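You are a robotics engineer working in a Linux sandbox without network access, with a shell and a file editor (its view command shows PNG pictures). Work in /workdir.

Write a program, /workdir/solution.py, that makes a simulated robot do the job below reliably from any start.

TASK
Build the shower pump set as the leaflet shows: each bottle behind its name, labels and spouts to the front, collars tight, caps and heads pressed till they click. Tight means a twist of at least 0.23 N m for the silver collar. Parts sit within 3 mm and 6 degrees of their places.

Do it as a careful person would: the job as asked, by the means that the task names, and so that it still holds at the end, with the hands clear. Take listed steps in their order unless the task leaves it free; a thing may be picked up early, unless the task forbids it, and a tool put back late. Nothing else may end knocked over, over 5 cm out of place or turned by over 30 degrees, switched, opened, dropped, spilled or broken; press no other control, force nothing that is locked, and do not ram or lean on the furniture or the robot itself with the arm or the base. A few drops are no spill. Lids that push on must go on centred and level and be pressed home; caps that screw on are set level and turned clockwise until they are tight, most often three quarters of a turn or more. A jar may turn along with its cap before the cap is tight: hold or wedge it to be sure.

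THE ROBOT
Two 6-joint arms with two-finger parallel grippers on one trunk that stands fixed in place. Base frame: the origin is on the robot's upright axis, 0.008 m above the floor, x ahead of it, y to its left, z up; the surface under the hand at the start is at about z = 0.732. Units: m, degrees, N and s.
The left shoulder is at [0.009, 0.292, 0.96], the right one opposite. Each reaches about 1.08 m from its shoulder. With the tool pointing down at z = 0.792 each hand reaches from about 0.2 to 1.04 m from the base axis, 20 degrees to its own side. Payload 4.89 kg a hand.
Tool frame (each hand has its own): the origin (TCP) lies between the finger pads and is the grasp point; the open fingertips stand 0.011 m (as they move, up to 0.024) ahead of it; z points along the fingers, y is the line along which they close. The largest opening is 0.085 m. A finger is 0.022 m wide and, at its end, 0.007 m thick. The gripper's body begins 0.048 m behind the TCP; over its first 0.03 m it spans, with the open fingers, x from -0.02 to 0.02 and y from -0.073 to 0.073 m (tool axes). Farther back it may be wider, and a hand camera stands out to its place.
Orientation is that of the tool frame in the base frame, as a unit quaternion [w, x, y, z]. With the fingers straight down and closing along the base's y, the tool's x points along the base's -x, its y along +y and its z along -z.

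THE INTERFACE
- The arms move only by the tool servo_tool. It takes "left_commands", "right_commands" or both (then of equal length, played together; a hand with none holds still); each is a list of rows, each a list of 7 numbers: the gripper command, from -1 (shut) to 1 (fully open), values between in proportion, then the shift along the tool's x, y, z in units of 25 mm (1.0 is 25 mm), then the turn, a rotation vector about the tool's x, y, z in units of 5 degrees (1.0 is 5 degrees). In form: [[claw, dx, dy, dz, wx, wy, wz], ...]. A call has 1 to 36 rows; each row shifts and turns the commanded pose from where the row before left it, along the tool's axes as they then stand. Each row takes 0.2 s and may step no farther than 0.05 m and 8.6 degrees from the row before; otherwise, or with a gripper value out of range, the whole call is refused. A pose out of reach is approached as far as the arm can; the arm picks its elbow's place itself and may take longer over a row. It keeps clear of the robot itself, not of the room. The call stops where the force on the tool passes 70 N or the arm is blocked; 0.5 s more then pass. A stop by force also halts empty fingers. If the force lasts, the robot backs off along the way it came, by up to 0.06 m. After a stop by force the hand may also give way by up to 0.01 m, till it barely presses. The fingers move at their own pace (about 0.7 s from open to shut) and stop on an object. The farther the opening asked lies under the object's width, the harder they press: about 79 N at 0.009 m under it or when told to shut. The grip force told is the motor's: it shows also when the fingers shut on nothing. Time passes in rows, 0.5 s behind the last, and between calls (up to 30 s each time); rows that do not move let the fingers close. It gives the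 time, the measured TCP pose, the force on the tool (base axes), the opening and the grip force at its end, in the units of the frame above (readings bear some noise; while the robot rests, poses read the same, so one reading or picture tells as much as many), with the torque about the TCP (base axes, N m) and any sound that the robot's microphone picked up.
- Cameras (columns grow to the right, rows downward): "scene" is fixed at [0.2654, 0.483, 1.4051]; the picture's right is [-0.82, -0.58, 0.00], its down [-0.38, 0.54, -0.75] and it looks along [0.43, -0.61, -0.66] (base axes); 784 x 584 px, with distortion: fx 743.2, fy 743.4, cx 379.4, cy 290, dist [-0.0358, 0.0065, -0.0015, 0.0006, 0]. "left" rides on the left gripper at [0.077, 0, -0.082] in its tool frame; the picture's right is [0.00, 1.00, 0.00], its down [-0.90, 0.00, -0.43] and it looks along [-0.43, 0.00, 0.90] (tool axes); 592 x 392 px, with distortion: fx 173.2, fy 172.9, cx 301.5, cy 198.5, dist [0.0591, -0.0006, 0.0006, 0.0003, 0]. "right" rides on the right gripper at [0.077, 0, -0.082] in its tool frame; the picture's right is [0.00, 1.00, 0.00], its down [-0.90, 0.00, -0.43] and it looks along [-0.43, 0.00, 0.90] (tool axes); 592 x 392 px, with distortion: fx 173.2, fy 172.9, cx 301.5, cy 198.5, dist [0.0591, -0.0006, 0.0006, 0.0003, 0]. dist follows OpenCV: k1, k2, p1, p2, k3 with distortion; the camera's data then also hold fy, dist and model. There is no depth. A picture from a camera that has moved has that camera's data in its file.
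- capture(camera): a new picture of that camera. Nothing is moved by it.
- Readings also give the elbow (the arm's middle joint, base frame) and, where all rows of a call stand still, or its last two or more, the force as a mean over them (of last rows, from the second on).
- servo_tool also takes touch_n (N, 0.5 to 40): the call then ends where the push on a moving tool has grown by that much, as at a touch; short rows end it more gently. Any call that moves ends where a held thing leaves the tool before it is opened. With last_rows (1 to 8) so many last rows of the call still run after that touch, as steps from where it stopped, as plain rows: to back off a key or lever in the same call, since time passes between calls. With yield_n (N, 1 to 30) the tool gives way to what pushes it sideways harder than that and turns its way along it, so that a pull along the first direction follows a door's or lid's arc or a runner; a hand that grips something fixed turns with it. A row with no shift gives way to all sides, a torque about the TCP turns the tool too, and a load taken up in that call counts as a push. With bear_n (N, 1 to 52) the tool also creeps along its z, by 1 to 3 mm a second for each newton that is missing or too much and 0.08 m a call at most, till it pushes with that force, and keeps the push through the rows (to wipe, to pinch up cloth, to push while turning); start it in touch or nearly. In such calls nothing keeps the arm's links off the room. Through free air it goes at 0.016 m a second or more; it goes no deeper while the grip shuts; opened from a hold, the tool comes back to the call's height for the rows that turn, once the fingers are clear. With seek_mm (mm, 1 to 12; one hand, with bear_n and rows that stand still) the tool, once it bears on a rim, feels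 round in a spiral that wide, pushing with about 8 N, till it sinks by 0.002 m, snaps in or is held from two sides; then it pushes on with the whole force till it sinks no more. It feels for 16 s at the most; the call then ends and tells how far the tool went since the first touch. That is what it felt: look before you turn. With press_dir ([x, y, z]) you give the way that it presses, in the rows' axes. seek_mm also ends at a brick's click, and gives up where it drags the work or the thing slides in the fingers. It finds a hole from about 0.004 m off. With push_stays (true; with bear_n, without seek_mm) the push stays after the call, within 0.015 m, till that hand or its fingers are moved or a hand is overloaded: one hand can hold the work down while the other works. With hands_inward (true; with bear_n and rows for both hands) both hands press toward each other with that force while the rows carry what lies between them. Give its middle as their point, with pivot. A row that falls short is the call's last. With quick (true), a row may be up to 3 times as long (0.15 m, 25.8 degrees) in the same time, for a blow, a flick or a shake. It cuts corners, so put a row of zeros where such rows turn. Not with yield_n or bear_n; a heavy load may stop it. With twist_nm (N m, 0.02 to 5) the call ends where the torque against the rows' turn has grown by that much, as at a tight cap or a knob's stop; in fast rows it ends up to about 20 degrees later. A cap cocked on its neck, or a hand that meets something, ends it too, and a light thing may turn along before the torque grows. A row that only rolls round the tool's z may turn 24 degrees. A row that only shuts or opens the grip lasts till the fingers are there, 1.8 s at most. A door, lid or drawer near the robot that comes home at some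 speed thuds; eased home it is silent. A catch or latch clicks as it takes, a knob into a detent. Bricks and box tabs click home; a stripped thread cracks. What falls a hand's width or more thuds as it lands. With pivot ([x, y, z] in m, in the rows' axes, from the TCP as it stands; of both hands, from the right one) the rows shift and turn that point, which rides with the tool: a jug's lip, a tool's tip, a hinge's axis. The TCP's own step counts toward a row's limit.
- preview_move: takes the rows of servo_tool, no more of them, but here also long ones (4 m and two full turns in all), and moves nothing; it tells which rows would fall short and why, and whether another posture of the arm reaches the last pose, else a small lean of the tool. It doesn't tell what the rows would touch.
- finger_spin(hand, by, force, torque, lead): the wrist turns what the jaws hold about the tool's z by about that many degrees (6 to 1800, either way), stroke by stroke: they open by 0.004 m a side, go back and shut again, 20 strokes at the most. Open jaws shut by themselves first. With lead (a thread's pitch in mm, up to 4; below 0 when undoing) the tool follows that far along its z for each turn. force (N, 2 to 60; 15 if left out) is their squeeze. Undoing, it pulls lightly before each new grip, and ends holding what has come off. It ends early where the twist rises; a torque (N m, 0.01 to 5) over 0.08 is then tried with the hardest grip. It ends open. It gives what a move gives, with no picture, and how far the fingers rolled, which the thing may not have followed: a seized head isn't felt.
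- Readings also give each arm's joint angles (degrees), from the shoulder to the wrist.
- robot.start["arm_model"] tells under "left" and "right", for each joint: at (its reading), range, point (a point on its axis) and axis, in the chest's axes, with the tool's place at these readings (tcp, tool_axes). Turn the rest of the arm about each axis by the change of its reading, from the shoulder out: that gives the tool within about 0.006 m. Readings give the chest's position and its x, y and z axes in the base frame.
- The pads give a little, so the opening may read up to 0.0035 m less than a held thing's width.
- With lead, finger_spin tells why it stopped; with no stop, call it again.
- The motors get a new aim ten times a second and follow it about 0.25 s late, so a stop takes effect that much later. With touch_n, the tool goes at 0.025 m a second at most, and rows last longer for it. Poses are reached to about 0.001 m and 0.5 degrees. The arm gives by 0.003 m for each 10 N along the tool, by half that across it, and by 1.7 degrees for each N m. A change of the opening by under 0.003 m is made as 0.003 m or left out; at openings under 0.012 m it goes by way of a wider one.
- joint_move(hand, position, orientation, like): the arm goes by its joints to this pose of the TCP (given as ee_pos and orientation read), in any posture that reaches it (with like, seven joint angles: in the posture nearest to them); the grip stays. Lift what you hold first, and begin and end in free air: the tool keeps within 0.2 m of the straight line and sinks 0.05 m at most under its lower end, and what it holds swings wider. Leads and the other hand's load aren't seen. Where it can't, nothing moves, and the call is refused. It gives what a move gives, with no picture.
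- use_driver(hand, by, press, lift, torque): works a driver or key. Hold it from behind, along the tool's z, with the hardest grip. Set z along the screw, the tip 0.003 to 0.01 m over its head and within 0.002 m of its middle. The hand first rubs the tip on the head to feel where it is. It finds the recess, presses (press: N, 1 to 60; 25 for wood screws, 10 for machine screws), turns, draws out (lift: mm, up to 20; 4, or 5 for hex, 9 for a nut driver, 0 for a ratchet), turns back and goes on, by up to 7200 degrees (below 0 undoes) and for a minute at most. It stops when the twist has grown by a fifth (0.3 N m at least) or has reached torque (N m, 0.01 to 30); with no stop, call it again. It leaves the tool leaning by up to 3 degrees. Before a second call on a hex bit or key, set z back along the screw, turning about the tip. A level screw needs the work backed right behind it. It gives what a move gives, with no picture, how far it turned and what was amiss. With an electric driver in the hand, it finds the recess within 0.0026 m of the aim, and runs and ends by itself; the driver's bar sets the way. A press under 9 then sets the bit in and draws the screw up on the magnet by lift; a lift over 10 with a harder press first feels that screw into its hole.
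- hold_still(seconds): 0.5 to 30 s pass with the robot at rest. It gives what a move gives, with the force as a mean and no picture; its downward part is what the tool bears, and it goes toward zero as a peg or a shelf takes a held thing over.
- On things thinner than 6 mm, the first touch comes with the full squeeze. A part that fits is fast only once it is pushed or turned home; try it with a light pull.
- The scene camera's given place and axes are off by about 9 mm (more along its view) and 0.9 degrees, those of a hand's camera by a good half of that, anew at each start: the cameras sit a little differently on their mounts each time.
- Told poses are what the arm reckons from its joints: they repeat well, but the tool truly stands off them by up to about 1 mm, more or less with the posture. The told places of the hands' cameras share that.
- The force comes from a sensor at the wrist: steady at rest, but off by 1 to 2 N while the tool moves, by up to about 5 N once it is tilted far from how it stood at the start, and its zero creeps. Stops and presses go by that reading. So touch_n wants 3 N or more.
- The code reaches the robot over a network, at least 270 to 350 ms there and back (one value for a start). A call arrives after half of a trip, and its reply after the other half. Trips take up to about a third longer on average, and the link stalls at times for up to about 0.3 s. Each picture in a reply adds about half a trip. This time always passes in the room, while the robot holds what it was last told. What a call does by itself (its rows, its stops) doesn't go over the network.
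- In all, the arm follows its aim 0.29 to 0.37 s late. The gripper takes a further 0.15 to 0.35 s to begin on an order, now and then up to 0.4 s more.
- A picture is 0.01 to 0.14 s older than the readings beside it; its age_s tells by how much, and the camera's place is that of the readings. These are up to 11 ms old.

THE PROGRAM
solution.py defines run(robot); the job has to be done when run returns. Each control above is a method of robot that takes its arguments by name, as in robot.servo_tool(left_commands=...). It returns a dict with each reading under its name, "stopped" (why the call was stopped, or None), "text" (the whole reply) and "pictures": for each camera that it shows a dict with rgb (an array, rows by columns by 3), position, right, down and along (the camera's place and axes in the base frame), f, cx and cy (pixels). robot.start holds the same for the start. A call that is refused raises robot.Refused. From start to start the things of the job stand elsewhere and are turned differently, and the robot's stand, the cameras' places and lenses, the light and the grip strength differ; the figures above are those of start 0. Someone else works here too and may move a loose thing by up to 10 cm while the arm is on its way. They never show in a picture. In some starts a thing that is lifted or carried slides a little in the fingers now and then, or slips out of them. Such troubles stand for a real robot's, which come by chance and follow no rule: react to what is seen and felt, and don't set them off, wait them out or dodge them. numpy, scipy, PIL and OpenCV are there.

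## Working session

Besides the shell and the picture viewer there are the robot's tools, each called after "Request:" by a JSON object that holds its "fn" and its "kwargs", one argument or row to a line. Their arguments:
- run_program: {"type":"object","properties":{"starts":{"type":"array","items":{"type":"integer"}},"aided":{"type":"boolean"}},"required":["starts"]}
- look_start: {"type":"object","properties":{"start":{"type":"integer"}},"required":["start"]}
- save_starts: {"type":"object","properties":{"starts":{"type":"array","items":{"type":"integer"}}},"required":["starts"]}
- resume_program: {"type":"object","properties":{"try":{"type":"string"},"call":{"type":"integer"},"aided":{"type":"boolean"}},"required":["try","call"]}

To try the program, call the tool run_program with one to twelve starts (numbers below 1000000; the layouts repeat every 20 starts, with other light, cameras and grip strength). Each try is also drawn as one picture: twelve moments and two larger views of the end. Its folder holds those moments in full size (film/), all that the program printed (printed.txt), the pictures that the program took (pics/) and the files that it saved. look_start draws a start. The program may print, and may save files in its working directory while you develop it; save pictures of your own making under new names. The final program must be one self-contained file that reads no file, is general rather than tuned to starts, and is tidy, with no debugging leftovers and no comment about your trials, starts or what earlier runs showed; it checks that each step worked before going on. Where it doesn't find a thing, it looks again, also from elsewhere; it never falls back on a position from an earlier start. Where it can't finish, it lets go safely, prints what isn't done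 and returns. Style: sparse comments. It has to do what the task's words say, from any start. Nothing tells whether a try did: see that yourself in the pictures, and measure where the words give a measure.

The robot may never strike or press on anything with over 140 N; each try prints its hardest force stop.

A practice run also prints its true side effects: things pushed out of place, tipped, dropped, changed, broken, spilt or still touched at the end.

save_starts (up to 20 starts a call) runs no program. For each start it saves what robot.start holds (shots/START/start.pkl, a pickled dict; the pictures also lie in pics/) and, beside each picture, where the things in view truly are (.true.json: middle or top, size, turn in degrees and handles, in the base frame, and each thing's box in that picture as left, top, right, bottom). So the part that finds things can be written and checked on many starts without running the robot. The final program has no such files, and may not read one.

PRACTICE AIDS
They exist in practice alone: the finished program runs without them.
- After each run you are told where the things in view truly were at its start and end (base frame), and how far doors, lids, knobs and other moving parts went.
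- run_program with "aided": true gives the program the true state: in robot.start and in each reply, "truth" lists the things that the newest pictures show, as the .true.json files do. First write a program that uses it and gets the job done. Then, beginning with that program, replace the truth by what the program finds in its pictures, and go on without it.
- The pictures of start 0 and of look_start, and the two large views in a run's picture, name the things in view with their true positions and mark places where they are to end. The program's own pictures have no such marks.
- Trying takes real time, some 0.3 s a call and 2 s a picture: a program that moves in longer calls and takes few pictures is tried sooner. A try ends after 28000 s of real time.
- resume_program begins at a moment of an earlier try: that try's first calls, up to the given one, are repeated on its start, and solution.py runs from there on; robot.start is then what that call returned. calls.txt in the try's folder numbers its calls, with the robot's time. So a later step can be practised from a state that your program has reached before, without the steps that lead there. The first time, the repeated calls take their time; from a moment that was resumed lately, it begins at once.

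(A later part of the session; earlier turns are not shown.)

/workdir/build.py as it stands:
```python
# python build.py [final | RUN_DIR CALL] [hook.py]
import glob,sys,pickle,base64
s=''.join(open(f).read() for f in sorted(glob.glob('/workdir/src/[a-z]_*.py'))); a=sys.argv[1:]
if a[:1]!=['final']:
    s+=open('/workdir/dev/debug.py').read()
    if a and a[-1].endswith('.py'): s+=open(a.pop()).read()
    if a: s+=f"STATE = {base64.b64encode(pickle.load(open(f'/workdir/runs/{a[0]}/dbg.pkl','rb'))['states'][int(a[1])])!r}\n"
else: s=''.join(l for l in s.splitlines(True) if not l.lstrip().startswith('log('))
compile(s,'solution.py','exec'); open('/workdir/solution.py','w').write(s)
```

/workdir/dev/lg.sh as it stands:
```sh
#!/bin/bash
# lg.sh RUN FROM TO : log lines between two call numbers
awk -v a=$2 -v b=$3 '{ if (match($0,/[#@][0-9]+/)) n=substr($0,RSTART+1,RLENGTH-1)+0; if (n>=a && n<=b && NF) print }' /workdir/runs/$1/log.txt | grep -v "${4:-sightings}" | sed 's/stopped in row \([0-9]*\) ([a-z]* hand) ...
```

```bash
cd /workdir && dev/lg.sh 038_start135 0 320 'sightings\|fit\|travel\|tour' | cut -c1-150 | head -70
```

```text
locate @0 pump 736.4 -336.0 1004.7 y88 t0
LOCATE pump 0.39 at [ 789. -327.  898.] best 0.40 tilt 47 at [ 790. -327.  897.] views [3, 5, 7, 9, 11, 13]
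LOCATE pump 0.32 at [ 553. -277.  773.] best 0.40 tilt 47 at [ 790. -327.  897.] views [3, 5, 7, 15, 17, 19]
LOCATE pump 0.30 at [ 796. -409.  881.] best 0.42 tilt 47 at [ 790. -327.  897.] views [3, 5, 7, 21, 23, 25]
LOCATE pump 0.28 at [ 823. -409.  881.] best 0.42 tilt 47 at [ 790. -327.  897.] views [3, 5, 7, 27, 29, 31]
LOCATE pump 0.28 at [ 548. -311.  751.] best 0.42 tilt 47 at [ 790. -327.  897.] views [3, 5, 7, 33, 35, 37]
LOCATE pump 0.27 at [ 911. -414.  761.] best 0.42 tilt 47 at [ 790. -327.  897.] views [3, 5, 7, 39, 41, 43]
#44 t978 r park n23 g85 -> 379.5 -620.0 1079.5 y-0.2 F 0.2 0.6 0.5 T 0.01 gap 85.0/0  
== install @62 pump 0
pick @62 right pump 781.6 -403.7 870.2 y88 t0 [0.0 0.0 33.4 y180 t180]
#63 t1030 l park n21 g85 -> 381.9 620.5 1079.0 y-0.3 F 0.8 -0.1 -0.3 T 0.0 gap 85.0/0  
#67 t1042 r go n2 g25 -> 781.2 -404.1 952.5 y88.3 F 0.2 0.4 0.2 T 0.02 gap 25.0/0  
#68 t1045 r feel n10 g25 -> 781.4 -404.3 903.7 y88.4 F 0.1 0.6 -0.5 T 0.02 gap 25.0/0  
#70 t1048 r grip n1 g11 -> 781.4 -404.3 903.9 y88.4 F 0.1 0.6 0.5 T 0.02 gap 14.4/28  
insert @70 right pump 781.4 -403.9 870.2 y88 t0 [-64.8 35.5 143.6 y90 t0]
#73 t1057 r go n2 g11 -> 469.7 -219.8 1043.0 y168.9 F -0.2 1.1 0.1 T 0.02 gap 14.4/28  
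#74 t1061 r feel n18 g11 -> 467.8 -220.8 956.6 y168.9 F 0.3 0.8 0.4 T 0.0 gap 14.4/28  
#76 t1064 r go n2 g11 -> 469.5 -219.3 957.1 y168.9 F -0.4 0.4 -0.1 T 0.01 gap 14.4/28  
#77 t1065 r align n1 g11 -> 468.8 -220.1 955.8 y168.9 F -0.2 0.6 0.3 T 0.02 gap 14.4/28  
#78 t1069 r feel n18 g11 -> 469.7 -220.4 916.4 y168.9 F -0.1 1.2 1.0 T 0.02 gap 14.4/27 STOP18 touch
release @78 right
#79 t1071 r grip n1 g23 -> 468.8 -221.0 916.4 y168.9 F 0.2 1.2 -0.2 T 0.02 gap 22.2/0  
#80 t1073 r go n4 g23 -> 469.0 -221.1 966.1 y168.9 F -0.1 0.7 0.3 T -0.01 gap 22.2/0  
inspect @80 right pump 467.9 -219.8 882.8 y169 t0 [-64.8 35.5 143.6 y90 t0]
OFF pump -1.8 -0.3 0.0 -0.1
#82 t1081 r park n32 g23 -> 380.8 -620.0 1081.1 y0.2 F 0.4 1.1 0.6 T 0.03 gap 22.2/0  
cpu 126
```

```bash
cd /workdir && cat > dev/h_three.py <<'E'
def HOOK(job):
    job.steps[3:] = []; job.straighten = lambda *_: None
E
python build.py 038_start135 62 dev/h_three.py && echo ok; tail -3 runs/038_start135/calls.txt; head -3 runs/038_start135/calls.txt
```

```text
ok
395 1072.7 s servo_tool
396 1073.0 s capture
397 1080.7 s servo_tool
1 3.0 s servo_tool
2 3.4 s capture
3 3.9 s capture
```

Request:
{"fn": "resume_program", "kwargs": {
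  "try": "038_start135",
  "call": 377,
  "aided": true
}}

```text
start 135: the program ran to its end; ended at 1061 s after 20 calls; force stops 0; side effects: none; picture: runs/039_start135/film.png
truly, at the start (base frame, m): pump stand middle [0.795, -0.164, 0.81], turned 79.0 degrees; black drip tray middle [0.549, -0.075, 0.748], turned 163.0 degrees; drip grate middle [0.499, -0.246, 0.752], turned 35.0 degrees; shampoo refill bottle middle [0.828, 0.204, 0.804], turned 77.0 degrees; white pump middle [0.783, -0.356, 0.834], turned -92.0 degrees; conditioner refill bottle middle [0.846, 0.022, 0.804], turned -121.0 degrees; white pump middle [0.782, -0.403, 0.834], turned -92.0 degrees; body wash refill bottle middle [0.825, 0.106, 0.804], turned -66.0 degrees; white pump middle [0.78, -0.45, 0.834], turned -92.0 degrees; bamboo top plate middle [0.461, 0.122, 0.745], turned -139.0 degrees; silver collar middle [0.724, 0.042, 0.748], turned 175.0 degrees; black pump head middle [0.636, -0.2, 0.75], turned -44.0 degrees; silver collar middle [0.622, 0.044, 0.748], turned -98.0 degrees; black pump head middle [0.685, -0.342, 0.75], turned -74.0 degrees; silver collar middle [0.624, 0.112, 0.748], turned -95.0 degrees; black pump head middle [0.533, -0.426, 0.75], turned -61.0 degrees
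truly, at the end (base frame, m): pump stand middle [0.516, -0.163, 0.81], turned 78.0 degrees; black drip tray middle [0.552, -0.17, 0.763], turned -102.0 degrees; drip grate middle [0.551, -0.168, 0.771], turned 78.0 degrees; shampoo refill bottle middle [0.468, -0.22, 0.819], turned 79.0 degrees; conditioner refill bottle middle [0.482, -0.156, 0.819], turned 79.0 degrees; white pump middle [0.468, -0.22, 0.846], turned -11.0 degrees; body wash refill bottle middle [0.494, -0.093, 0.819], turned 80.0 degrees; white pump middle [0.78, -0.45, 0.834], turned -92.0 degrees; bamboo top plate middle [0.481, -0.156, 0.864], turned 78.0 degrees; silver collar middle [0.724, 0.042, 0.748], turned 175.0 degrees; black pump head middle [0.636, -0.2, 0.75], turned -44.0 degrees; silver collar middle [0.622, 0.044, 0.748], turned -98.0 degrees; black pump head middle [0.685, -0.342, 0.75], turned -74.0 degrees; silver collar middle [0.624, 0.112, 0.748], turned -95.0 degrees; black pump head middle [0.533, -0.426, 0.75], turned -61.0 degrees; post cap middle [0.505, -0.044, 0.88], turned 42.0 degrees
```

```bash
cd /workdir && dev/lg.sh 039_start135 36 320 'sightings\|tour' | cut -c1-150 | head -70
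```

```text
(no output)
```

```bash
cd /workdir && cat > dev/h_three.py <<'E'
def HOOK(job):
    job.steps[:] = [('pump', k) for k in range(3)]; job.straighten = lambda *_: None
E
python build.py 038_start135 62 dev/h_three.py && echo ok
```

```text
ok
```

Request:
{"fn": "resume_program", "kwargs": {
  "try": "038_start135",
  "call": 377,
  "aided": true
}}

```text
start 135: the program ran to its end; ended at 1153 s after 54 calls; force stops 0; side effects: none; picture: runs/040_start135/film.png
truly, at the start (base frame, m): pump stand middle [0.795, -0.164, 0.81], turned 79.0 degrees; black drip tray middle [0.549, -0.075, 0.748], turned 163.0 degrees; drip grate middle [0.499, -0.246, 0.752], turned 35.0 degrees; shampoo refill bottle middle [0.828, 0.204, 0.804], turned 77.0 degrees; white pump middle [0.783, -0.356, 0.834], turned -92.0 degrees; conditioner refill bottle middle [0.846, 0.022, 0.804], turned -121.0 degrees; white pump middle [0.782, -0.403, 0.834], turned -92.0 degrees; body wash refill bottle middle [0.825, 0.106, 0.804], turned -66.0 degrees; white pump middle [0.78, -0.45, 0.834], turned -92.0 degrees; bamboo top plate middle [0.461, 0.122, 0.745], turned -139.0 degrees; silver collar middle [0.724, 0.042, 0.748], turned 175.0 degrees; black pump head middle [0.636, -0.2, 0.75], turned -44.0 degrees; silver collar middle [0.622, 0.044, 0.748], turned -98.0 degrees; black pump head middle [0.685, -0.342, 0.75], turned -74.0 degrees; silver collar middle [0.624, 0.112, 0.748], turned -95.0 degrees; black pump head middle [0.533, -0.426, 0.75], turned -61.0 degrees
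truly, at the end (base frame, m): pump stand middle [0.516, -0.163, 0.81], turned 78.0 degrees; black drip tray middle [0.552, -0.17, 0.763], turned -102.0 degrees; drip grate middle [0.551, -0.168, 0.771], turned 78.0 degrees; shampoo refill bottle middle [0.468, -0.22, 0.819], turned 79.0 degrees; white pump middle [0.495, -0.092, 0.846], turned -54.0 degrees; conditioner refill bottle middle [0.482, -0.156, 0.819], turned 79.0 degrees; white pump middle [0.468, -0.22, 0.846], turned 1.0 degrees; body wash refill bottle middle [0.495, -0.092, 0.819], turned 79.0 degrees; white pump middle [0.482, -0.156, 0.846], turned -11.0 degrees; bamboo top plate middle [0.481, -0.156, 0.864], turned 78.0 degrees; silver collar middle [0.724, 0.042, 0.748], turned 175.0 degrees; black pump head middle [0.636, -0.2, 0.75], turned -44.0 degrees; silver collar middle [0.622, 0.044, 0.748], turned -98.0 degrees; black pump head middle [0.685, -0.342, 0.75], turned -74.0 degrees; silver collar middle [0.624, 0.112, 0.748], turned -95.0 degrees; black pump head middle [0.533, -0.426, 0.75], turned -61.0 degrees
```

```bash
cd /workdir && dev/lg.sh 040_start135 34 320 'sightings\|tour' | cut -c1-150 | head -60
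```

```text
fit49 @34 sight stand 0.61 d 0.1 -0.3 0.0 r 0.2 -0.2 0.0
fit50 @34 sight bottle 0.31 d -0.0 -0.1 -0.0 r -0.0 -0.0 0.0
fit51 @34 <genexpr> pump 0.53 d -0.5 0.3 0.1 r 0.0 0.0 -0.0
OFF pump -1.6 -0.9 -0.0 0.1
== install @34 pump 2
pick @34 right pump 789.8 -327.3 897.0 y175 t47 [0.0 0.0 33.4 y-120 t180]
#35 t1097 r travel n36 g25 -> 733.3 -276.6 967.3 y-76.8 F 0.5 1.3 -1.5 T 0.01 gap 25.4/1  
#36 t1100 r travel n11 g25 -> 789.6 -303.4 978.3 y-118.0 F 0.8 1.6 -2.1 T -0.05 gap 25.4/0  
fit52 @37 track pump 0.29 d 0.9 -0.8 0.0 r 0.0 -0.0 0.0
fit53 @37 track pump 0.37 d 2.5 -4.2 0.0 r 0.0 -0.0 0.0
#38 t1103 r go n2 g25 -> 789.0 -303.1 977.4 y-117.8 F 0.8 1.6 -1.5 T -0.05 gap 25.4/0  
#39 t1106 r feel n12 g25 -> 789.3 -304.0 919.7 y-118.0 F 0.8 1.7 -1.1 T -0.04 gap 25.4/0  
fit58 @40 track pump 0.41 d -0.2 2.3 0.0 r 0.0 -0.0 -0.0
fit59 @40 track pump 0.41 d 0.5 2.4 0.0 r 0.0 -0.0 -0.0
#41 t1108 r grip n1 g11 -> 789.3 -303.9 920.1 y-118.1 F 0.8 1.4 -0.2 T 0.0 gap 14.8/30  
#42 t1113 r unhook n16 g11 -> 788.5 -363.1 956.8 y-127.5 F -0.2 0.8 -0.1 T 0.01 gap 14.4/30  
insert @42 right pump 789.4 -362.1 923.0 y172 t0 [64.8 35.5 143.6 y30 t0]
#43 t1121 r travel n36 g11 -> 635.4 -222.2 1038.4 y25.8 F 0.0 0.5 0.1 T 0.02 gap 14.4/29  
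#44 t1128 r travel n31 g11 -> 492.5 -91.0 1051.1 y168.7 F 0.2 0.4 0.1 T 0.01 gap 14.4/30  
fit64 @45 track stand 0.61 d -0.2 -0.0 0.0 r -0.0 0.0 -0.1
fit65 @45 held_at pump 0.45 d 0.7 0.2 0.1 r 0.2 0.3 -0.0
fit66 @45 held_at pump 0.44 d -0.1 0.1 1.7 r 0.2 0.4 -0.0
fit67 @45 held_at pump 0.46 d 4.1 0.2 -4.9 r 0.3 2.6 0.0
fit68 @45 sight stand 0.61 d -0.5 -0.6 0.2 r 0.2 -0.2 -0.0
fit69 @45 sight bottle 0.60 d -0.1 -0.2 -0.0 r -0.0 -0.0 0.0
#46 t1130 r go n2 g11 -> 493.5 -91.6 1042.9 y168.7 F -0.3 0.5 0.2 T 0.02 gap 14.4/29  
#47 t1135 r feel n18 g11 -> 494.6 -91.7 957.0 y168.3 F -0.2 1.1 0.4 T 0.04 gap 14.4/29  
fit70 @48 held_at pump 0.50 d 0.5 -0.0 0.1 r 0.1 1.3 0.0
fit71 @48 held_at pump 0.49 d -0.1 -0.0 1.0 r 0.1 0.9 0.0
fit72 @48 held_at pump 0.57 d 3.5 0.0 -4.1 r 0.1 3.4 -0.0
fit73 @48 sight stand 0.59 d 0.2 -0.4 -0.3 r 0.2 0.2 0.1
fit74 @48 sight bottle 0.46 d 0.4 0.3 0.0 r -0.0 -0.0 -0.0
#49 t1137 r go n2 g11 -> 494.2 -92.4 956.2 y168.7 F 0.4 0.9 0.4 T 0.04 gap 14.4/29  
#50 t1142 r feel n18 g11 -> 495.1 -92.6 916.1 y168.7 F -1.3 0.4 1.1 T 0.02 gap 14.4/29 STOP18 touch
release @50 right
#51 t1143 r grip n1 g23 -> 495.1 -92.5 916.0 y168.7 F -0.3 1.0 0.5 T 0.03 gap 23.0/0  
#52 t1145 r go n4 g23 -> 495.3 -92.4 966.5 y168.7 F -0.3 0.5 -0.3 T 0.0 gap 23.0/0  
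inspect @52 right pump 494.7 -92.6 882.5 y109 t0 [64.8 35.5 143.6 y30 t0]
fit75 @53 sight stand 0.60 d 0.7 -1.0 -0.7 r 0.4 -0.0 0.1
fit76 @53 sight bottle 0.19 d -0.0 0.1 0.0 r -0.0 0.0 -0.0
fit77 @53 <genexpr> pump 0.48 d 0.1 -0.4 0.2 r -0.0 0.1 -0.0
OFF pump -1.6 -1.4 -0.0 0.0
#54 t1153 r park n32 g23 -> 379.7 -620.0 1080.3 y0.3 F -0.1 0.4 -0.2 T 0.01 gap 23.0/0  
cpu 8
```

```bash
cd /workdir && python build.py && rm -rf /tmp/src_041 && cp -r src /tmp/src_041
```

```text
(no output)
```

Request:
{"fn": "run_program", "kwargs": {
  "starts": [148,149,150,151,152,153,154,155,156,157,158,159]
}}

```text
start 148: the program ran to its end; ended at 1078 s after 446 calls; force stops 0; side effects: none; picture: runs/041_start148/film.png
truly, at the start (base frame, m): pump stand middle [0.74, -0.079, 0.795], turned -97.0 degrees; black drip tray middle [0.55, -0.096, 0.739], turned 18.0 degrees; drip grate middle [0.42, -0.229, 0.742], turned 2.0 degrees; shampoo refill bottle middle [0.799, 0.263, 0.79], turned -80.0 degrees; white pump middle [0.747, -0.274, 0.817], turned -96.0 degrees; conditioner refill bottle middle [0.747, 0.084, 0.79], turned -6.0 degrees; white pump middle [0.743, -0.317, 0.817], turned -96.0 degrees; body wash refill bottle middle [0.83, 0.186, 0.79], turned 166.0 degrees; white pump middle [0.738, -0.36, 0.817], turned -96.0 degrees; bamboo top plate middle [0.604, 0.149, 0.735], turned -101.0 degrees; silver collar middle [0.681, 0.09, 0.738], turned -84.0 degrees; black pump head middle [0.573, -0.195, 0.74], turned -124.0 degrees; silver collar middle [0.768, 0.187, 0.738], turned -27.0 degrees; black pump head middle [0.65, -0.245, 0.74], turned -57.0 degrees; silver collar middle [0.694, 0.218, 0.738], turned 57.0 degrees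; black pump head middle [0.63, -0.378, 0.74], turned -176.0 degrees
truly, at the end (base frame, m): pump stand middle [0.441, 0.006, 0.795], turned -97.0 degrees; black drip tray middle [0.406, 0.009, 0.752], turned 83.0 degrees; drip grate middle [0.407, 0.009, 0.759], turned -97.0 degrees; shampoo refill bottle middle [0.481, 0.061, 0.803], turned -96.0 degrees; white pump middle [0.481, 0.061, 0.828], turned -30.0 degrees; conditioner refill bottle middle [0.473, 0.002, 0.803], turned -97.0 degrees; white pump middle [0.473, 0.002, 0.828], turned 135.0 degrees; body wash refill bottle middle [0.467, -0.057, 0.803], turned -97.0 degrees; white pump middle [0.467, -0.057, 0.828], turned -180.0 degrees; bamboo top plate middle [0.474, 0.003, 0.845], turned 83.0 degrees; silver collar middle [0.481, 0.061, 0.861], turned 71.0 degrees; black pump head middle [0.464, 0.063, 0.899], turned -97.0 degrees; silver collar middle [0.467, -0.057, 0.861], turned 126.0 degrees; black pump head middle [0.45, -0.055, 0.899], turned -96.0 degrees; silver collar middle [0.473, 0.002, 0.861], turned -147.0 degrees; black pump head middle [0.457, 0.004, 0.899], turned -96.0 degrees

start 149: the program ran to its end; ended at 1101 s after 436 calls; force stops 0; side effects: none; picture: runs/041_start149/film.png
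truly, at the start (base frame, m): pump stand middle [0.697, -0.039, 0.807], turned -137.0 degrees; black drip tray middle [0.497, -0.081, 0.752], turned -79.0 degrees; drip grate middle [0.419, -0.268, 0.755], turned -35.0 degrees; shampoo refill bottle middle [0.679, 0.336, 0.802], turned -178.0 degrees; white pump middle [0.769, -0.249, 0.828], turned -66.0 degrees; conditioner refill bottle middle [0.777, 0.152, 0.802], turned -69.0 degrees; white pump middle [0.786, -0.288, 0.828], turned -66.0 degrees; body wash refill bottle middle [0.695, 0.248, 0.802], turned -90.0 degrees; white pump middle [0.803, -0.326, 0.828], turned -66.0 degrees; bamboo top plate middle [0.433, 0.191, 0.748], turned -151.0 degrees; silver collar middle [0.522, 0.066, 0.751], turned -75.0 degrees; black pump head middle [0.582, -0.226, 0.753], turned -117.0 degrees; silver collar middle [0.677, 0.123, 0.751], turned -71.0 degrees; black pump head middle [0.669, -0.286, 0.753], turned -91.0 degrees; silver collar middle [0.631, 0.215, 0.751], turned -110.0 degrees; black pump head middle [0.676, -0.349, 0.753], turned -135.0 degrees
truly, at the end (base frame, m): pump stand middle [0.698, -0.04, 0.807], turned -137.0 degrees; black drip tray middle [0.676, -0.016, 0.765], turned -137.0 degrees; drip grate middle [0.676, -0.016, 0.772], turned -137.0 degrees; shampoo refill bottle middle [0.763, -0.024, 0.815], turned -137.0 degrees; white pump middle [0.763, -0.024, 0.839], turned 132.0 degrees; conditioner refill bottle middle [0.72, -0.064, 0.815], turned -138.0 degrees; white pump middle [0.72, -0.063, 0.839], turned 137.0 degrees; body wash refill bottle middle [0.679, -0.104, 0.815], turned -137.0 degrees; white pump middle [0.679, -0.104, 0.839], turned 153.0 degrees; bamboo top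 plate middle [0.72, -0.064, 0.855], turned -137.0 degrees; silver collar middle [0.72, -0.064, 0.871], turned -12.0 degrees; black pump head middle [0.752, -0.012, 0.909], turned -137.0 degrees; silver collar middle [0.763, -0.024, 0.871], turned 20.0 degrees; black pump head middle [0.668, -0.092, 0.909], turned -137.0 degrees; silver collar middle [0.679, -0.104, 0.872], turned 33.0 degrees; black pump head middle [0.709, -0.051, 0.909], turned -137.0 degrees
@25 ('tray', 0) Trying again: the tray has moved.

start 150: the program ran to its end; ended at 1339 s after 512 calls; force stops 0; side effects: none; picture: runs/041_start150/film.png
truly, at the start (base frame, m): pump stand middle [0.837, -0.095, 0.816], turned -74.0 degrees; black drip tray middle [0.566, -0.099, 0.758], turned 154.0 degrees; drip grate middle [0.642, -0.281, 0.761], turned 81.0 degrees; shampoo refill bottle middle [0.88, 0.29, 0.81], turned -107.0 degrees; white pump middle [0.847, -0.311, 0.838], turned -87.0 degrees; conditioner refill bottle middle [0.855, 0.107, 0.81], turned -98.0 degrees; white pump middle [0.85, -0.355, 0.838], turned -87.0 degrees; body wash refill bottle middle [0.82, 0.19, 0.81], turned -108.0 degrees; white pump middle [0.853, -0.399, 0.838], turned -87.0 degrees; bamboo top plate middle [0.575, 0.118, 0.754], turned -21.0 degrees; silver collar middle [0.699, 0.001, 0.757], turned 67.0 degrees; black pump head middle [0.751, -0.268, 0.759], turned -92.0 degrees; silver collar middle [0.748, 0.13, 0.757], turned -87.0 degrees; black pump head middle [0.76, -0.318, 0.759], turned -89.0 degrees; silver collar middle [0.778, 0.255, 0.757], turned -80.0 degrees; black pump head middle [0.744, -0.392, 0.759], turned -73.0 degrees
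truly, at the end (base frame, m): pump stand middle [0.576, -0.115, 0.816], turned -74.0 degrees; black drip tray middle [0.542, -0.125, 0.771], turned -74.0 degrees; drip grate middle [0.543, -0.125, 0.779], turned 106.0 degrees; shampoo refill bottle middle [0.59, -0.046, 0.824], turned -74.0 degrees; white pump middle [0.625, -0.164, 0.85], turned 151.0 degrees; conditioner refill bottle middle [0.607, -0.105, 0.824], turned -74.0 degrees; white pump middle [0.591, -0.046, 0.85], turned -157.0 degrees; body wash refill bottle middle [0.625, -0.164, 0.824], turned -74.0 degrees; white pump middle [0.608, -0.104, 0.85], turned 158.0 degrees; bamboo top plate middle [0.607, -0.105, 0.867], turned 106.0 degrees; silver collar middle [0.59, -0.046, 0.883], turned 144.0 degrees; black pump head middle [0.609, -0.169, 0.923], turned -74.0 degrees; silver collar middle [0.607, -0.105, 0.883], turned -127.0 degrees; black pump head middle [0.591, -0.109, 0.923], turned -73.0 degrees; silver collar middle [0.625, -0.164, 0.883], turned 87.0 degrees; black pump head middle [0.574, -0.051, 0.923], turned -74.0 degrees
@140 ('cap', 0) Trying again: the part slipped out.
@266 ('pump', 2) Trying again: the part slipped out.

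start 151: the program ran to its end; ended at 1032 s after 442 calls; force stops 0; side effects: none; picture: runs/041_start151/film.png
truly, at the start (base frame, m): pump stand middle [0.666, 0.028, 0.813], turned -87.0 degrees; black drip tray middle [0.793, 0.013, 0.754], turned -97.0 degrees; drip grate middle [0.47, -0.286, 0.758], turned 51.0 degrees; shampoo refill bottle middle [0.794, 0.416, 0.808], turned -58.0 degrees; white pump middle [0.729, -0.177, 0.836], turned -72.0 degrees; conditioner refill bottle middle [0.762, 0.248, 0.808], turned -61.0 degrees; white pump middle [0.743, -0.22, 0.836], turned -72.0 degrees; body wash refill bottle middle [0.683, 0.345, 0.808], turned -34.0 degrees; white pump middle [0.756, -0.263, 0.836], turned -72.0 degrees; bamboo top plate middle [0.405, 0.303, 0.751], turned 50.0 degrees; silver collar middle [0.665, 0.245, 0.754], turned -94.0 degrees; black pump head middle [0.492, -0.072, 0.756], turned -103.0 degrees; silver collar middle [0.549, 0.243, 0.754], turned -65.0 degrees; black pump head middle [0.623, -0.186, 0.756], turned -68.0 degrees; silver collar middle [0.58, 0.322, 0.754], turned -99.0 degrees; black pump head middle [0.528, -0.128, 0.756], turned -67.0 degrees
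truly, at the end (base frame, m): pump stand middle [0.666, 0.028, 0.813], turned -87.0 degrees; black drip tray middle [0.63, 0.026, 0.768], turned -87.0 degrees; drip grate middle [0.631, 0.026, 0.776], turned 93.0 degrees; shampoo refill bottle middle [0.696, 0.091, 0.822], turned -87.0 degrees; white pump middle [0.696, 0.091, 0.848], turned 159.0 degrees; conditioner refill bottle middle [0.7, 0.03, 0.822], turned -88.0 degrees; white pump middle [0.7, 0.03, 0.848], turned 177.0 degrees; body wash refill bottle middle [0.703, -0.033, 0.822], turned -87.0 degrees; white pump middle [0.704, -0.033, 0.848], turned -177.0 degrees; bamboo top plate middle [0.699, 0.029, 0.865], turned 93.0 degrees; silver collar middle [0.696, 0.091, 0.882], turned 115.0 degrees; black pump head middle [0.679, 0.09, 0.922], turned -87.0 degrees; silver collar middle [0.7, 0.03, 0.882], turned -155.0 degrees; black pump head middle [0.686, -0.034, 0.922], turned -87.0 degrees; silver collar middle [0.703, -0.033, 0.882], turned 139.0 degrees; black pump head middle [0.683, 0.029, 0.922], turned -86.0 degrees

start 152: the program ran to its end; ended at 1672 s after 648 calls; force stops 0; side effects: none; picture: runs/041_start152/film.png
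truly, at the start (base frame, m): pump stand middle [0.766, -0.197, 0.802], turned 75.0 degrees; black drip tray middle [0.554, -0.218, 0.745], turned 53.0 degrees; drip grate middle [0.422, -0.416, 0.748], turned 41.0 degrees; shampoo refill bottle middle [0.85, 0.079, 0.796], turned -102.0 degrees; white pump middle [0.762, -0.417, 0.823], turned -111.0 degrees; conditioner refill bottle middle [0.743, -0.015, 0.796], turned -119.0 degrees; white pump middle [0.746, -0.457, 0.823], turned -111.0 degrees; body wash refill bottle middle [0.779, 0.076, 0.796], turned -104.0 degrees; white pump middle [0.73, -0.498, 0.823], turned -111.0 degrees; bamboo top plate middle [0.513, 0.166, 0.742], turned -109.0 degrees; silver collar middle [0.665, -0.048, 0.745], turned -62.0 degrees; black pump head middle [0.565, -0.344, 0.747], turned -82.0 degrees; silver collar middle [0.657, 0.028, 0.745], turned -98.0 degrees; black pump head middle [0.645, -0.387, 0.747], turned -93.0 degrees; silver collar middle [0.65, 0.132, 0.745], turned 14.0 degrees; black pump head middle [0.615, -0.474, 0.747], turned -81.0 degrees
truly, at the end (base frame, m): pump stand middle [0.516, -0.16, 0.802], turned 75.0 degrees; black drip tray middle [0.55, -0.168, 0.759], turned 75.0 degrees; drip grate middle [0.549, -0.169, 0.766], turned -105.0 degrees; shampoo refill bottle middle [0.47, -0.209, 0.81], turned 75.0 degrees; white pump middle [0.47, -0.209, 0.835], turned -45.0 degrees; conditioner refill bottle middle [0.485, -0.152, 0.81], turned 75.0 degrees; white pump middle [0.485, -0.152, 0.835], turned -158.0 degrees; body wash refill bottle middle [0.499, -0.095, 0.81], turned 76.0 degrees; white pump middle [0.5, -0.094, 0.835], turned -33.0 degrees; bamboo top plate middle [0.484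, -0.152, 0.851], turned -104.0 degrees; silver collar middle [0.47, -0.209, 0.868], turned -136.0 degrees; black pump head middle [0.486, -0.213, 0.906], turned 76.0 degrees; silver collar middle [0.485, -0.152, 0.868], turned 147.0 degrees; black pump head middle [0.516, -0.098, 0.906], turned 77.0 degrees; silver collar middle [0.499, -0.095, 0.868], turned 63.0 degrees; black pump head middle [0.501, -0.156, 0.906], turned 76.0 degrees
@173 ('plate', 0) Trying again: the plate has moved.
@178 ('plate', 0) Trying again: the plate has moved.
@510 ('head', 1) Trying again: the part slipped out.

start 153: the program ran to its end; ended at 1087 s after 446 calls; force stops 0; side effects: none; picture: runs/041_start153/film.png
truly, at the start (base frame, m): pump stand middle [0.746, -0.137, 0.8], turned -84.0 degrees; black drip tray middle [0.909, -0.163, 0.745], turned 90.0 degrees; drip grate middle [0.568, -0.389, 0.748], turned -169.0 degrees; shampoo refill bottle middle [0.864, 0.2, 0.795], turned -109.0 degrees; white pump middle [0.886, -0.34, 0.822], turned -103.0 degrees; conditioner refill bottle middle [0.773, 0.058, 0.795], turned -86.0 degrees; white pump middle [0.877, -0.381, 0.822], turned -103.0 degrees; body wash refill bottle middle [0.885, 0.004, 0.795], turned -78.0 degrees; white pump middle [0.867, -0.422, 0.822], turned -103.0 degrees; bamboo top plate middle [0.521, -0.04, 0.742], turned 72.0 degrees; silver collar middle [0.709, 0.046, 0.744], turned 30.0 degrees; black pump head middle [0.687, -0.301, 0.746], turned -125.0 degrees; silver collar middle [0.622, 0.051, 0.744], turned -81.0 degrees; black pump head middle [0.717, -0.368, 0.746], turned 94.0 degrees; silver collar middle [0.589, 0.115, 0.744], turned -62.0 degrees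; black pump head middle [0.765, -0.314, 0.746], turned -82.0 degrees
truly, at the end (base frame, m): pump stand middle [0.454, 0.215, 0.8], turned -99.0 degrees; black drip tray middle [0.421, 0.22, 0.758], turned 80.0 degrees; drip grate middle [0.421, 0.22, 0.765], turned 81.0 degrees; shampoo refill bottle middle [0.494, 0.268, 0.808], turned -99.0 degrees; white pump middle [0.476, 0.153, 0.833], turned 125.0 degrees; conditioner refill bottle middle [0.486, 0.21, 0.808], turned -99.0 degrees; white pump middle [0.494, 0.268, 0.833], turned -175.0 degrees; body wash refill bottle middle [0.476, 0.153, 0.808], turned -100.0 degrees; white pump middle [0.486, 0.21, 0.833], turned -52.0 degrees; bamboo top plate middle [0.486, 0.209, 0.849], turned -99.0 degrees; silver collar middle [0.476, 0.153, 0.865], turned -12.0 degrees; black pump head middle [0.478, 0.271, 0.902], turned -99.0 degrees; silver collar middle [0.486, 0.21, 0.865], turned 175.0 degrees; black pump head middle [0.46, 0.156, 0.902], turned -99.0 degrees; silver collar middle [0.494, 0.268, 0.865], turned -165.0 degrees; black pump head middle [0.47, 0.213, 0.902], turned -100.0 degrees

start 154: the program ran to its end; ended at 1398 s after 568 calls; force stops 0; side effects: none; picture: runs/041_start154/film.png
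truly, at the start (base frame, m): pump stand middle [0.872, -0.098, 0.81], turned 63.0 degrees; black drip tray middle [0.603, -0.185, 0.755], turned 86.0 degrees; drip grate middle [0.6, -0.387, 0.758], turned 77.0 degrees; shampoo refill bottle middle [0.968, 0.242, 0.805], turned 109.0 degrees; white pump middle [0.844, -0.326, 0.831], turned -78.0 degrees; conditioner refill bottle middle [0.844, 0.088, 0.805], turned -85.0 degrees; white pump middle [0.852, -0.367, 0.831], turned -78.0 degrees; body wash refill bottle middle [0.842, 0.201, 0.805], turned -137.0 degrees; white pump middle [0.861, -0.409, 0.831], turned -78.0 degrees; bamboo top plate middle [0.658, 0.035, 0.752], turned -77.0 degrees; silver collar middle [0.781, 0.084, 0.755], turned -83.0 degrees; black pump head middle [0.686, -0.123, 0.756], turned -118.0 degrees; silver collar middle [0.714, 0.186, 0.755], turned -102.0 degrees; black pump head middle [0.682, -0.243, 0.756], turned -69.0 degrees; silver collar middle [0.773, 0.232, 0.755], turned -119.0 degrees; black pump head middle [0.712, -0.331, 0.756], turned -61.0 degrees
truly, at the end (base frame, m): pump stand middle [0.531, -0.251, 0.81], turned 63.0 degrees; black drip tray middle [0.562, -0.267, 0.768], turned -117.0 degrees; drip grate middle [0.562, -0.266, 0.775], turned -117.0 degrees; shampoo refill bottle middle [0.477, -0.288, 0.818], turned 63.0 degrees; white pump middle [0.477, -0.288, 0.843], turned -38.0 degrees; conditioner refill bottle middle [0.503, -0.237, 0.818], turned 63.0 degrees; white pump middle [0.504, -0.236, 0.843], turned -30.0 degrees; body wash refill bottle middle [0.53, -0.184, 0.818], turned 63.0 degrees; white pump middle [0.53, -0.184, 0.843], turned -28.0 degrees; bamboo top plate middle [0.503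, -0.236, 0.859], turned 63.0 degrees; silver collar middle [0.477, -0.288, 0.875], turned 24.0 degrees; black pump head middle [0.518, -0.244, 0.913], turned 63.0 degrees; silver collar middle [0.503, -0.237, 0.875], turned 106.0 degrees; black pump head middle [0.492, -0.295, 0.912], turned 63.0 degrees; silver collar middle [0.53, -0.184, 0.875], turned 105.0 degrees; black pump head middle [0.544, -0.192, 0.912], turned 63.0 degrees
@189 ('bottle', 1) Trying again: the bottle does not go into its seat.

start 155: the program ran to its end; ended at 1216 s after 477 calls; force stops 0; side effects: none; picture: runs/041_start155/film.png
truly, at the start (base frame, m): pump stand middle [0.795, -0.164, 0.81], turned 79.0 degrees; black drip tray middle [0.549, -0.075, 0.748], turned 163.0 degrees; drip grate middle [0.499, -0.246, 0.752], turned 35.0 degrees; shampoo refill bottle middle [0.828, 0.204, 0.804], turned 77.0 degrees; white pump middle [0.783, -0.356, 0.834], turned -92.0 degrees; conditioner refill bottle middle [0.846, 0.022, 0.804], turned -121.0 degrees; white pump middle [0.782, -0.403, 0.834], turned -92.0 degrees; body wash refill bottle middle [0.825, 0.106, 0.804], turned -66.0 degrees; white pump middle [0.78, -0.45, 0.834], turned -92.0 degrees; bamboo top plate middle [0.461, 0.122, 0.745], turned -139.0 degrees; silver collar middle [0.724, 0.042, 0.748], turned 175.0 degrees; black pump head middle [0.636, -0.2, 0.75], turned -44.0 degrees; silver collar middle [0.622, 0.044, 0.748], turned -98.0 degrees; black pump head middle [0.685, -0.342, 0.75], turned -74.0 degrees; silver collar middle [0.624, 0.112, 0.748], turned -95.0 degrees; black pump head middle [0.533, -0.426, 0.75], turned -61.0 degrees
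truly, at the end (base frame, m): pump stand middle [0.514, -0.146, 0.81], turned 79.0 degrees; black drip tray middle [0.552, -0.153, 0.763], turned -101.0 degrees; drip grate middle [0.552, -0.154, 0.771], turned 79.0 degrees; shampoo refill bottle middle [0.467, -0.203, 0.819], turned 80.0 degrees; white pump middle [0.468, -0.203, 0.846], turned -11.0 degrees; conditioner refill bottle middle [0.479, -0.14, 0.819], turned 78.0 degrees; white pump middle [0.479, -0.139, 0.846], turned -17.0 degrees; body wash refill bottle middle [0.492, -0.075, 0.819], turned 79.0 degrees; white pump middle [0.492, -0.075, 0.846], turned -7.0 degrees; bamboo top plate middle [0.479, -0.14, 0.864], turned 79.0 degrees; silver collar middle [0.492, -0.075, 0.882], turned 12.0 degrees; black pump head middle [0.486, -0.207, 0.924], turned 79.0 degrees; silver collar middle [0.467, -0.203, 0.882], turned 70.0 degrees; black pump head middle [0.51, -0.079, 0.924], turned 79.0 degrees; silver collar middle [0.479, -0.14, 0.882], turned 130.0 degrees; black pump head middle [0.497, -0.143, 0.924], turned 79.0 degrees

start 156: the program ran to its end; ended at 1345 s after 496 calls; force stops 0; side effects: none; picture: runs/041_start156/film.png
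truly, at the start (base frame, m): pump stand middle [0.771, -0.193, 0.811], turned -78.0 degrees; black drip tray middle [0.517, -0.101, 0.75], turned 35.0 degrees; drip grate middle [0.429, -0.434, 0.754], turned 108.0 degrees; shampoo refill bottle middle [0.806, 0.156, 0.805], turned -87.0 degrees; white pump middle [0.813, -0.402, 0.834], turned -100.0 degrees; conditioner refill bottle middle [0.848, -0.009, 0.805], turned -71.0 degrees; white pump middle [0.805, -0.447, 0.834], turned -100.0 degrees; body wash refill bottle middle [0.82, 0.067, 0.805], turned 174.0 degrees; white pump middle [0.797, -0.493, 0.834], turned -100.0 degrees; bamboo top plate middle [0.553, 0.118, 0.747], turned -66.0 degrees; silver collar middle [0.761, 0.002, 0.75], turned -85.0 degrees; black pump head middle [0.595, -0.219, 0.752], turned -86.0 degrees; silver collar middle [0.677, 0.004, 0.75], turned -60.0 degrees; black pump head middle [0.519, -0.308, 0.752], turned -86.0 degrees; silver collar middle [0.701, 0.099, 0.75], turned -79.0 degrees; black pump head middle [0.664, -0.387, 0.752], turned 145.0 degrees
truly, at the end (base frame, m): pump stand middle [0.439, -0.039, 0.811], turned -78.0 degrees; black drip tray middle [0.403, -0.047, 0.765], turned 101.0 degrees; drip grate middle [0.403, -0.047, 0.772], turned 102.0 degrees; shampoo refill bottle middle [0.46, 0.029, 0.819], turned -80.0 degrees; white pump middle [0.46, 0.029, 0.846], turned 161.0 degrees; conditioner refill bottle middle [0.473, -0.032, 0.819], turned -78.0 degrees; white pump middle [0.472, -0.032, 0.846], turned -178.0 degrees; body wash refill bottle middle [0.486, -0.094, 0.819], turned -79.0 degrees; white pump middle [0.486, -0.094, 0.846], turned 178.0 degrees; bamboo top plate middle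 [0.473, -0.032, 0.863], turned 102.0 degrees; silver collar middle [0.486, -0.094, 0.88], turned -107.0 degrees; black pump head middle [0.443, 0.026, 0.921], turned -78.0 degrees; silver collar middle [0.46, 0.029, 0.88], turned -58.0 degrees; black pump head middle [0.455, -0.035, 0.921], turned -78.0 degrees; silver collar middle [0.473, -0.032, 0.88], turned -104.0 degrees; black pump head middle [0.469, -0.098, 0.922], turned -78.0 degrees
@40 ('grate', 0) Trying again: the grate has moved.
@169 ('cap', 1) Trying again: the part slipped out.

start 157: the program ran to its end; ended at 1022 s after 435 calls; force stops 0; side effects: none; picture: runs/041_start157/film.png
truly, at the start (base frame, m): pump stand middle [0.724, -0.068, 0.811], turned -100.0 degrees; black drip tray middle [0.452, -0.178, 0.755], turned -105.0 degrees; drip grate middle [0.584, -0.12, 0.758], turned -87.0 degrees; shampoo refill bottle middle [0.74, 0.327, 0.806], turned 110.0 degrees; white pump middle [0.758, -0.261, 0.833], turned -96.0 degrees; conditioner refill bottle middle [0.789, 0.131, 0.806], turned -118.0 degrees; white pump middle [0.753, -0.304, 0.833], turned -96.0 degrees; body wash refill bottle middle [0.71, 0.182, 0.806], turned -84.0 degrees; white pump middle [0.749, -0.347, 0.833], turned -96.0 degrees; bamboo top plate middle [0.483, 0.113, 0.751], turned -110.0 degrees; silver collar middle [0.592, 0.024, 0.754], turned -86.0 degrees; black pump head middle [0.647, -0.24, 0.756], turned -87.0 degrees; silver collar middle [0.582, 0.184, 0.754], turned -81.0 degrees; black pump head middle [0.589, -0.313, 0.756], turned -107.0 degrees; silver collar middle [0.662, 0.239, 0.754], turned -84.0 degrees; black pump head middle [0.66, -0.376, 0.756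], turned 131.0 degrees
truly, at the end (base frame, m): pump stand middle [0.696, -0.025, 0.811], turned -115.0 degrees; black drip tray middle [0.664, -0.01, 0.768], turned -115.0 degrees; drip grate middle [0.665, -0.011, 0.775], turned 65.0 degrees; shampoo refill bottle middle [0.75, 0.016, 0.819], turned -116.0 degrees; white pump middle [0.75, 0.016, 0.844], turned 150.0 degrees; conditioner refill bottle middle [0.725, -0.038, 0.819], turned -115.0 degrees; white pump middle [0.725, -0.038, 0.844], turned 125.0 degrees; body wash refill bottle middle [0.7, -0.092, 0.819], turned -115.0 degrees; white pump middle [0.7, -0.092, 0.844], turned 122.0 degrees; bamboo top plate middle [0.725, -0.038, 0.86], turned -114.0 degrees; silver collar middle [0.75, 0.016, 0.877], turned -75.0 degrees; black pump head middle [0.735, 0.023, 0.915], turned -115.0 degrees; silver collar middle [0.725, -0.038, 0.877], turned -73.0 degrees; black pump head middle [0.71, -0.031, 0.915], turned -115.0 degrees; silver collar middle [0.7, -0.092, 0.877], turned -108.0 degrees; black pump head middle [0.685, -0.085, 0.915], turned -114.0 degrees

start 158: the program ran to its end; ended at 1099 s after 468 calls; force stops 0; side effects: none; picture: runs/041_start158/film.png
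truly, at the start (base frame, m): pump stand middle [0.69, -0.117, 0.809], turned -117.0 degrees; black drip tray middle [0.423, -0.203, 0.751], turned 92.0 degrees; drip grate middle [0.442, -0.449, 0.755], turned -53.0 degrees; shampoo refill bottle middle [0.806, 0.203, 0.804], turned 16.0 degrees; white pump middle [0.753, -0.319, 0.831], turned -99.0 degrees; conditioner refill bottle middle [0.721, 0.073, 0.804], turned -99.0 degrees; white pump middle [0.746, -0.363, 0.831], turned -99.0 degrees; body wash refill bottle middle [0.717, 0.179, 0.804], turned -85.0 degrees; white pump middle [0.738, -0.407, 0.831], turned -99.0 degrees; bamboo top plate middle [0.415, 0.034, 0.748], turned -54.0 degrees; silver collar middle [0.548, 0.009, 0.751], turned -80.0 degrees; black pump head middle [0.506, -0.171, 0.753], turned -99.0 degrees; silver collar middle [0.616, 0.072, 0.751], turned -45.0 degrees; black pump head middle [0.548, -0.294, 0.753], turned -114.0 degrees; silver collar middle [0.574, 0.206, 0.751], turned -101.0 degrees; black pump head middle [0.586, -0.417, 0.753], turned -50.0 degrees
truly, at the end (base frame, m): pump stand middle [0.65, -0.115, 0.809], turned -102.0 degrees; black drip tray middle [0.616, -0.107, 0.765], turned 78.0 degrees; drip grate middle [0.616, -0.108, 0.772], turned 78.0 degrees; shampoo refill bottle middle [0.695, -0.063, 0.818], turned -102.0 degrees; white pump middle [0.696, -0.063, 0.843], turned 178.0 degrees; conditioner refill bottle middle [0.683, -0.121, 0.818], turned -102.0 degrees; white pump middle [0.683, -0.121, 0.843], turned 168.0 degrees; body wash refill bottle middle [0.67, -0.181, 0.818], turned -102.0 degrees; white pump middle [0.67, -0.181, 0.843], turned 142.0 degrees; bamboo top plate middle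 [0.683, -0.122, 0.86], turned -102.0 degrees; silver collar middle [0.683, -0.121, 0.877], turned -124.0 degrees; black pump head middle [0.679, -0.059, 0.916], turned -102.0 degrees; silver collar middle [0.695, -0.063, 0.877], turned -153.0 degrees; black pump head middle [0.666, -0.118, 0.916], turned -102.0 degrees; silver collar middle [0.67, -0.181, 0.877], turned -178.0 degrees; black pump head middle [0.653, -0.178, 0.916], turned -102.0 degrees

start 159: the program ran to its end; ended at 1125 s after 453 calls; force stops 0; side effects: none; picture: runs/041_start159/film.png
truly, at the start (base frame, m): pump stand middle [0.696, 0.022, 0.796], turned -179.0 degrees; black drip tray middle [0.562, 0.155, 0.741], turned 178.0 degrees; drip grate middle [0.55, -0.152, 0.745], turned 177.0 degrees; shampoo refill bottle middle [0.89, 0.282, 0.791], turned -9.0 degrees; white pump middle [0.791, -0.198, 0.817], turned -107.0 degrees; conditioner refill bottle middle [0.802, 0.149, 0.791], turned -109.0 degrees; white pump middle [0.779, -0.238, 0.817], turned -107.0 degrees; body wash refill bottle middle [0.885, 0.192, 0.791], turned -15.0 degrees; white pump middle [0.766, -0.278, 0.817], turned -107.0 degrees; bamboo top plate middle [0.506, 0.324, 0.738], turned 57.0 degrees; silver collar middle [0.699, 0.144, 0.741], turned -103.0 degrees; black pump head middle [0.594, -0.208, 0.743], turned -104.0 degrees; silver collar middle [0.619, 0.219, 0.741], turned -89.0 degrees; black pump head middle [0.61, -0.252, 0.743], turned -92.0 degrees; silver collar middle [0.711, 0.199, 0.741], turned -105.0 degrees; black pump head middle [0.618, -0.36, 0.743], turned -93.0 degrees
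truly, at the end (base frame, m): pump stand middle [0.696, 0.022, 0.796], turned -179.0 degrees; black drip tray middle [0.696, 0.056, 0.754], turned -179.0 degrees; drip grate middle [0.696, 0.055, 0.761], turned -178.0 degrees; shampoo refill bottle middle [0.755, -0.008, 0.804], turned -180.0 degrees; white pump middle [0.755, -0.008, 0.828], turned -72.0 degrees; conditioner refill bottle middle [0.698, -0.009, 0.804], turned -179.0 degrees; white pump middle [0.698, -0.009, 0.828], turned 96.0 degrees; body wash refill bottle middle [0.64, -0.011, 0.804], turned -179.0 degrees; white pump middle [0.64, -0.011, 0.828], turned 100.0 degrees; bamboo top plate middle [0.697, -0.01, 0.844], turned 2.0 degrees; silver collar middle [0.755, -0.008, 0.86], turned -131.0 degrees; black pump head middle [0.64, 0.005, 0.897], turned -179.0 degrees; silver collar middle [0.64, -0.011, 0.859], turned -57.0 degrees; black pump head middle [0.697, 0.007, 0.897], turned -178.0 degrees; silver collar middle [0.698, -0.009, 0.859], turned -100.0 degrees; black pump head middle [0.755, 0.008, 0.897], turned -179.0 degrees
```

```bash
cd /workdir && for d in runs/041_*; do echo "$(basename $d) snaps $(grep -c ' snap' $d/log.txt) tight $(grep TIGHT $d/log.txt | awk '{printf "%s/%s/%s ", $2,$4,$6}') sounds: $(grep -o 'thud\|crack\|knock' $d/log.txt | sort | uniq -c | tr -s ' \n' ' ') $(tail -1 $d/log.txt)"; done; cat dev/tries.py | head -20; python dev/tries.py 041 2>&1 | tail -15 | cut -c1-200
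```

```text
041_start148 snaps 5 tight 0.42/1427/11.6 0.38/1430/11.6 0.39/1362/10.9  sounds:  cpu 79
041_start149 snaps 5 tight 0.42/1382/10.6 0.43/1381/10.7 0.41/1402/11.0  sounds:  cpu 75
041_start150 snaps 5 tight 0.38/1015/8.5 0.37/1014/8.5 0.38/1034/8.4  sounds:  cpu 156
041_start151 snaps 5 tight 0.47/1256/11.0 0.39/1258/11.1 0.49/1256/11.1  sounds:  cpu 81
041_start152 snaps 5 tight 0.37/1399/13.5 0.38/1418/12.9 0.36/1400/10.8  sounds:  cpu 145
041_start153 snaps 5 tight 0.43/1213/10.0 0.42/1194/9.0 0.42/1195/9.6  sounds:  cpu 76
041_start154 snaps 5 tight 0.36/1158/9.3 0.47/1196/8.9 0.42/1180/8.7  sounds:  cpu 86
041_start155 snaps 5 tight 0.36/1100/9.8 0.51/1125/10.5 0.41/1098/10.0  sounds:  cpu 84
041_start156 snaps 5 tight 0.44/1164/10.3 0.47/1167/10.1 0.36/1144/9.4  sounds:  cpu 115
041_start157 snaps 5 tight 0.36/1109/8.9 0.46/1130/8.4 0.37/1173/8.8  sounds:  cpu 81
041_start158 snaps 5 tight 0.40/1199/9.9 0.36/1178/9.0 0.43/1198/9.4  sounds:  cpu 79
041_start159 snaps 5 tight 0.36/1400/10.9 0.42/1422/11.0 0.43/1421/11.0  sounds:  cpu 88
# insertion attempts per part
import sys,glob,re
for d in sorted(glob.glob(f'/workdir/runs/{sys.argv[1]}*')):
    out=[]
    for b in open(d+'/log.txt').read().split('\n insert ')[1:]:
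        k=b.split()[2]; b=re.split(r'\n (?:release|tighten) |\nTROUBLE',b)[0]
        n=len(re.findall(r'sight stand',b))-1; out.append(k[:2]+str(n) if n!=1 else '.')
    print(d[-6:],' '.join(out))
art148 . . . . . . . . . . . . . . . . .
art149 . . . . . . . . . . . . . . . . .
art150 . . . . . . ca-1 . . . . pu-1 . . . . . . .
art151 . . . . . . . . . . . . . . . . .
art152 . . bo8 . . . . . . . . . . . . he-1 . .
art153 tr5 . . . . . . . . . . . . . . . .
art154 . . . bo12 bo2 . . . . . . . . . . . . .
art155 . . bo5 . . . . . . . . . . . . . .
art156 . . . . . . . ca-1 . . . . . . . . . .
art157 . . . . . . . . . . . . . . . . .
art158 . . . . . . . ca4 . . . . . . . . .
art159 . . . . . . . . . . . . . . . . .
```

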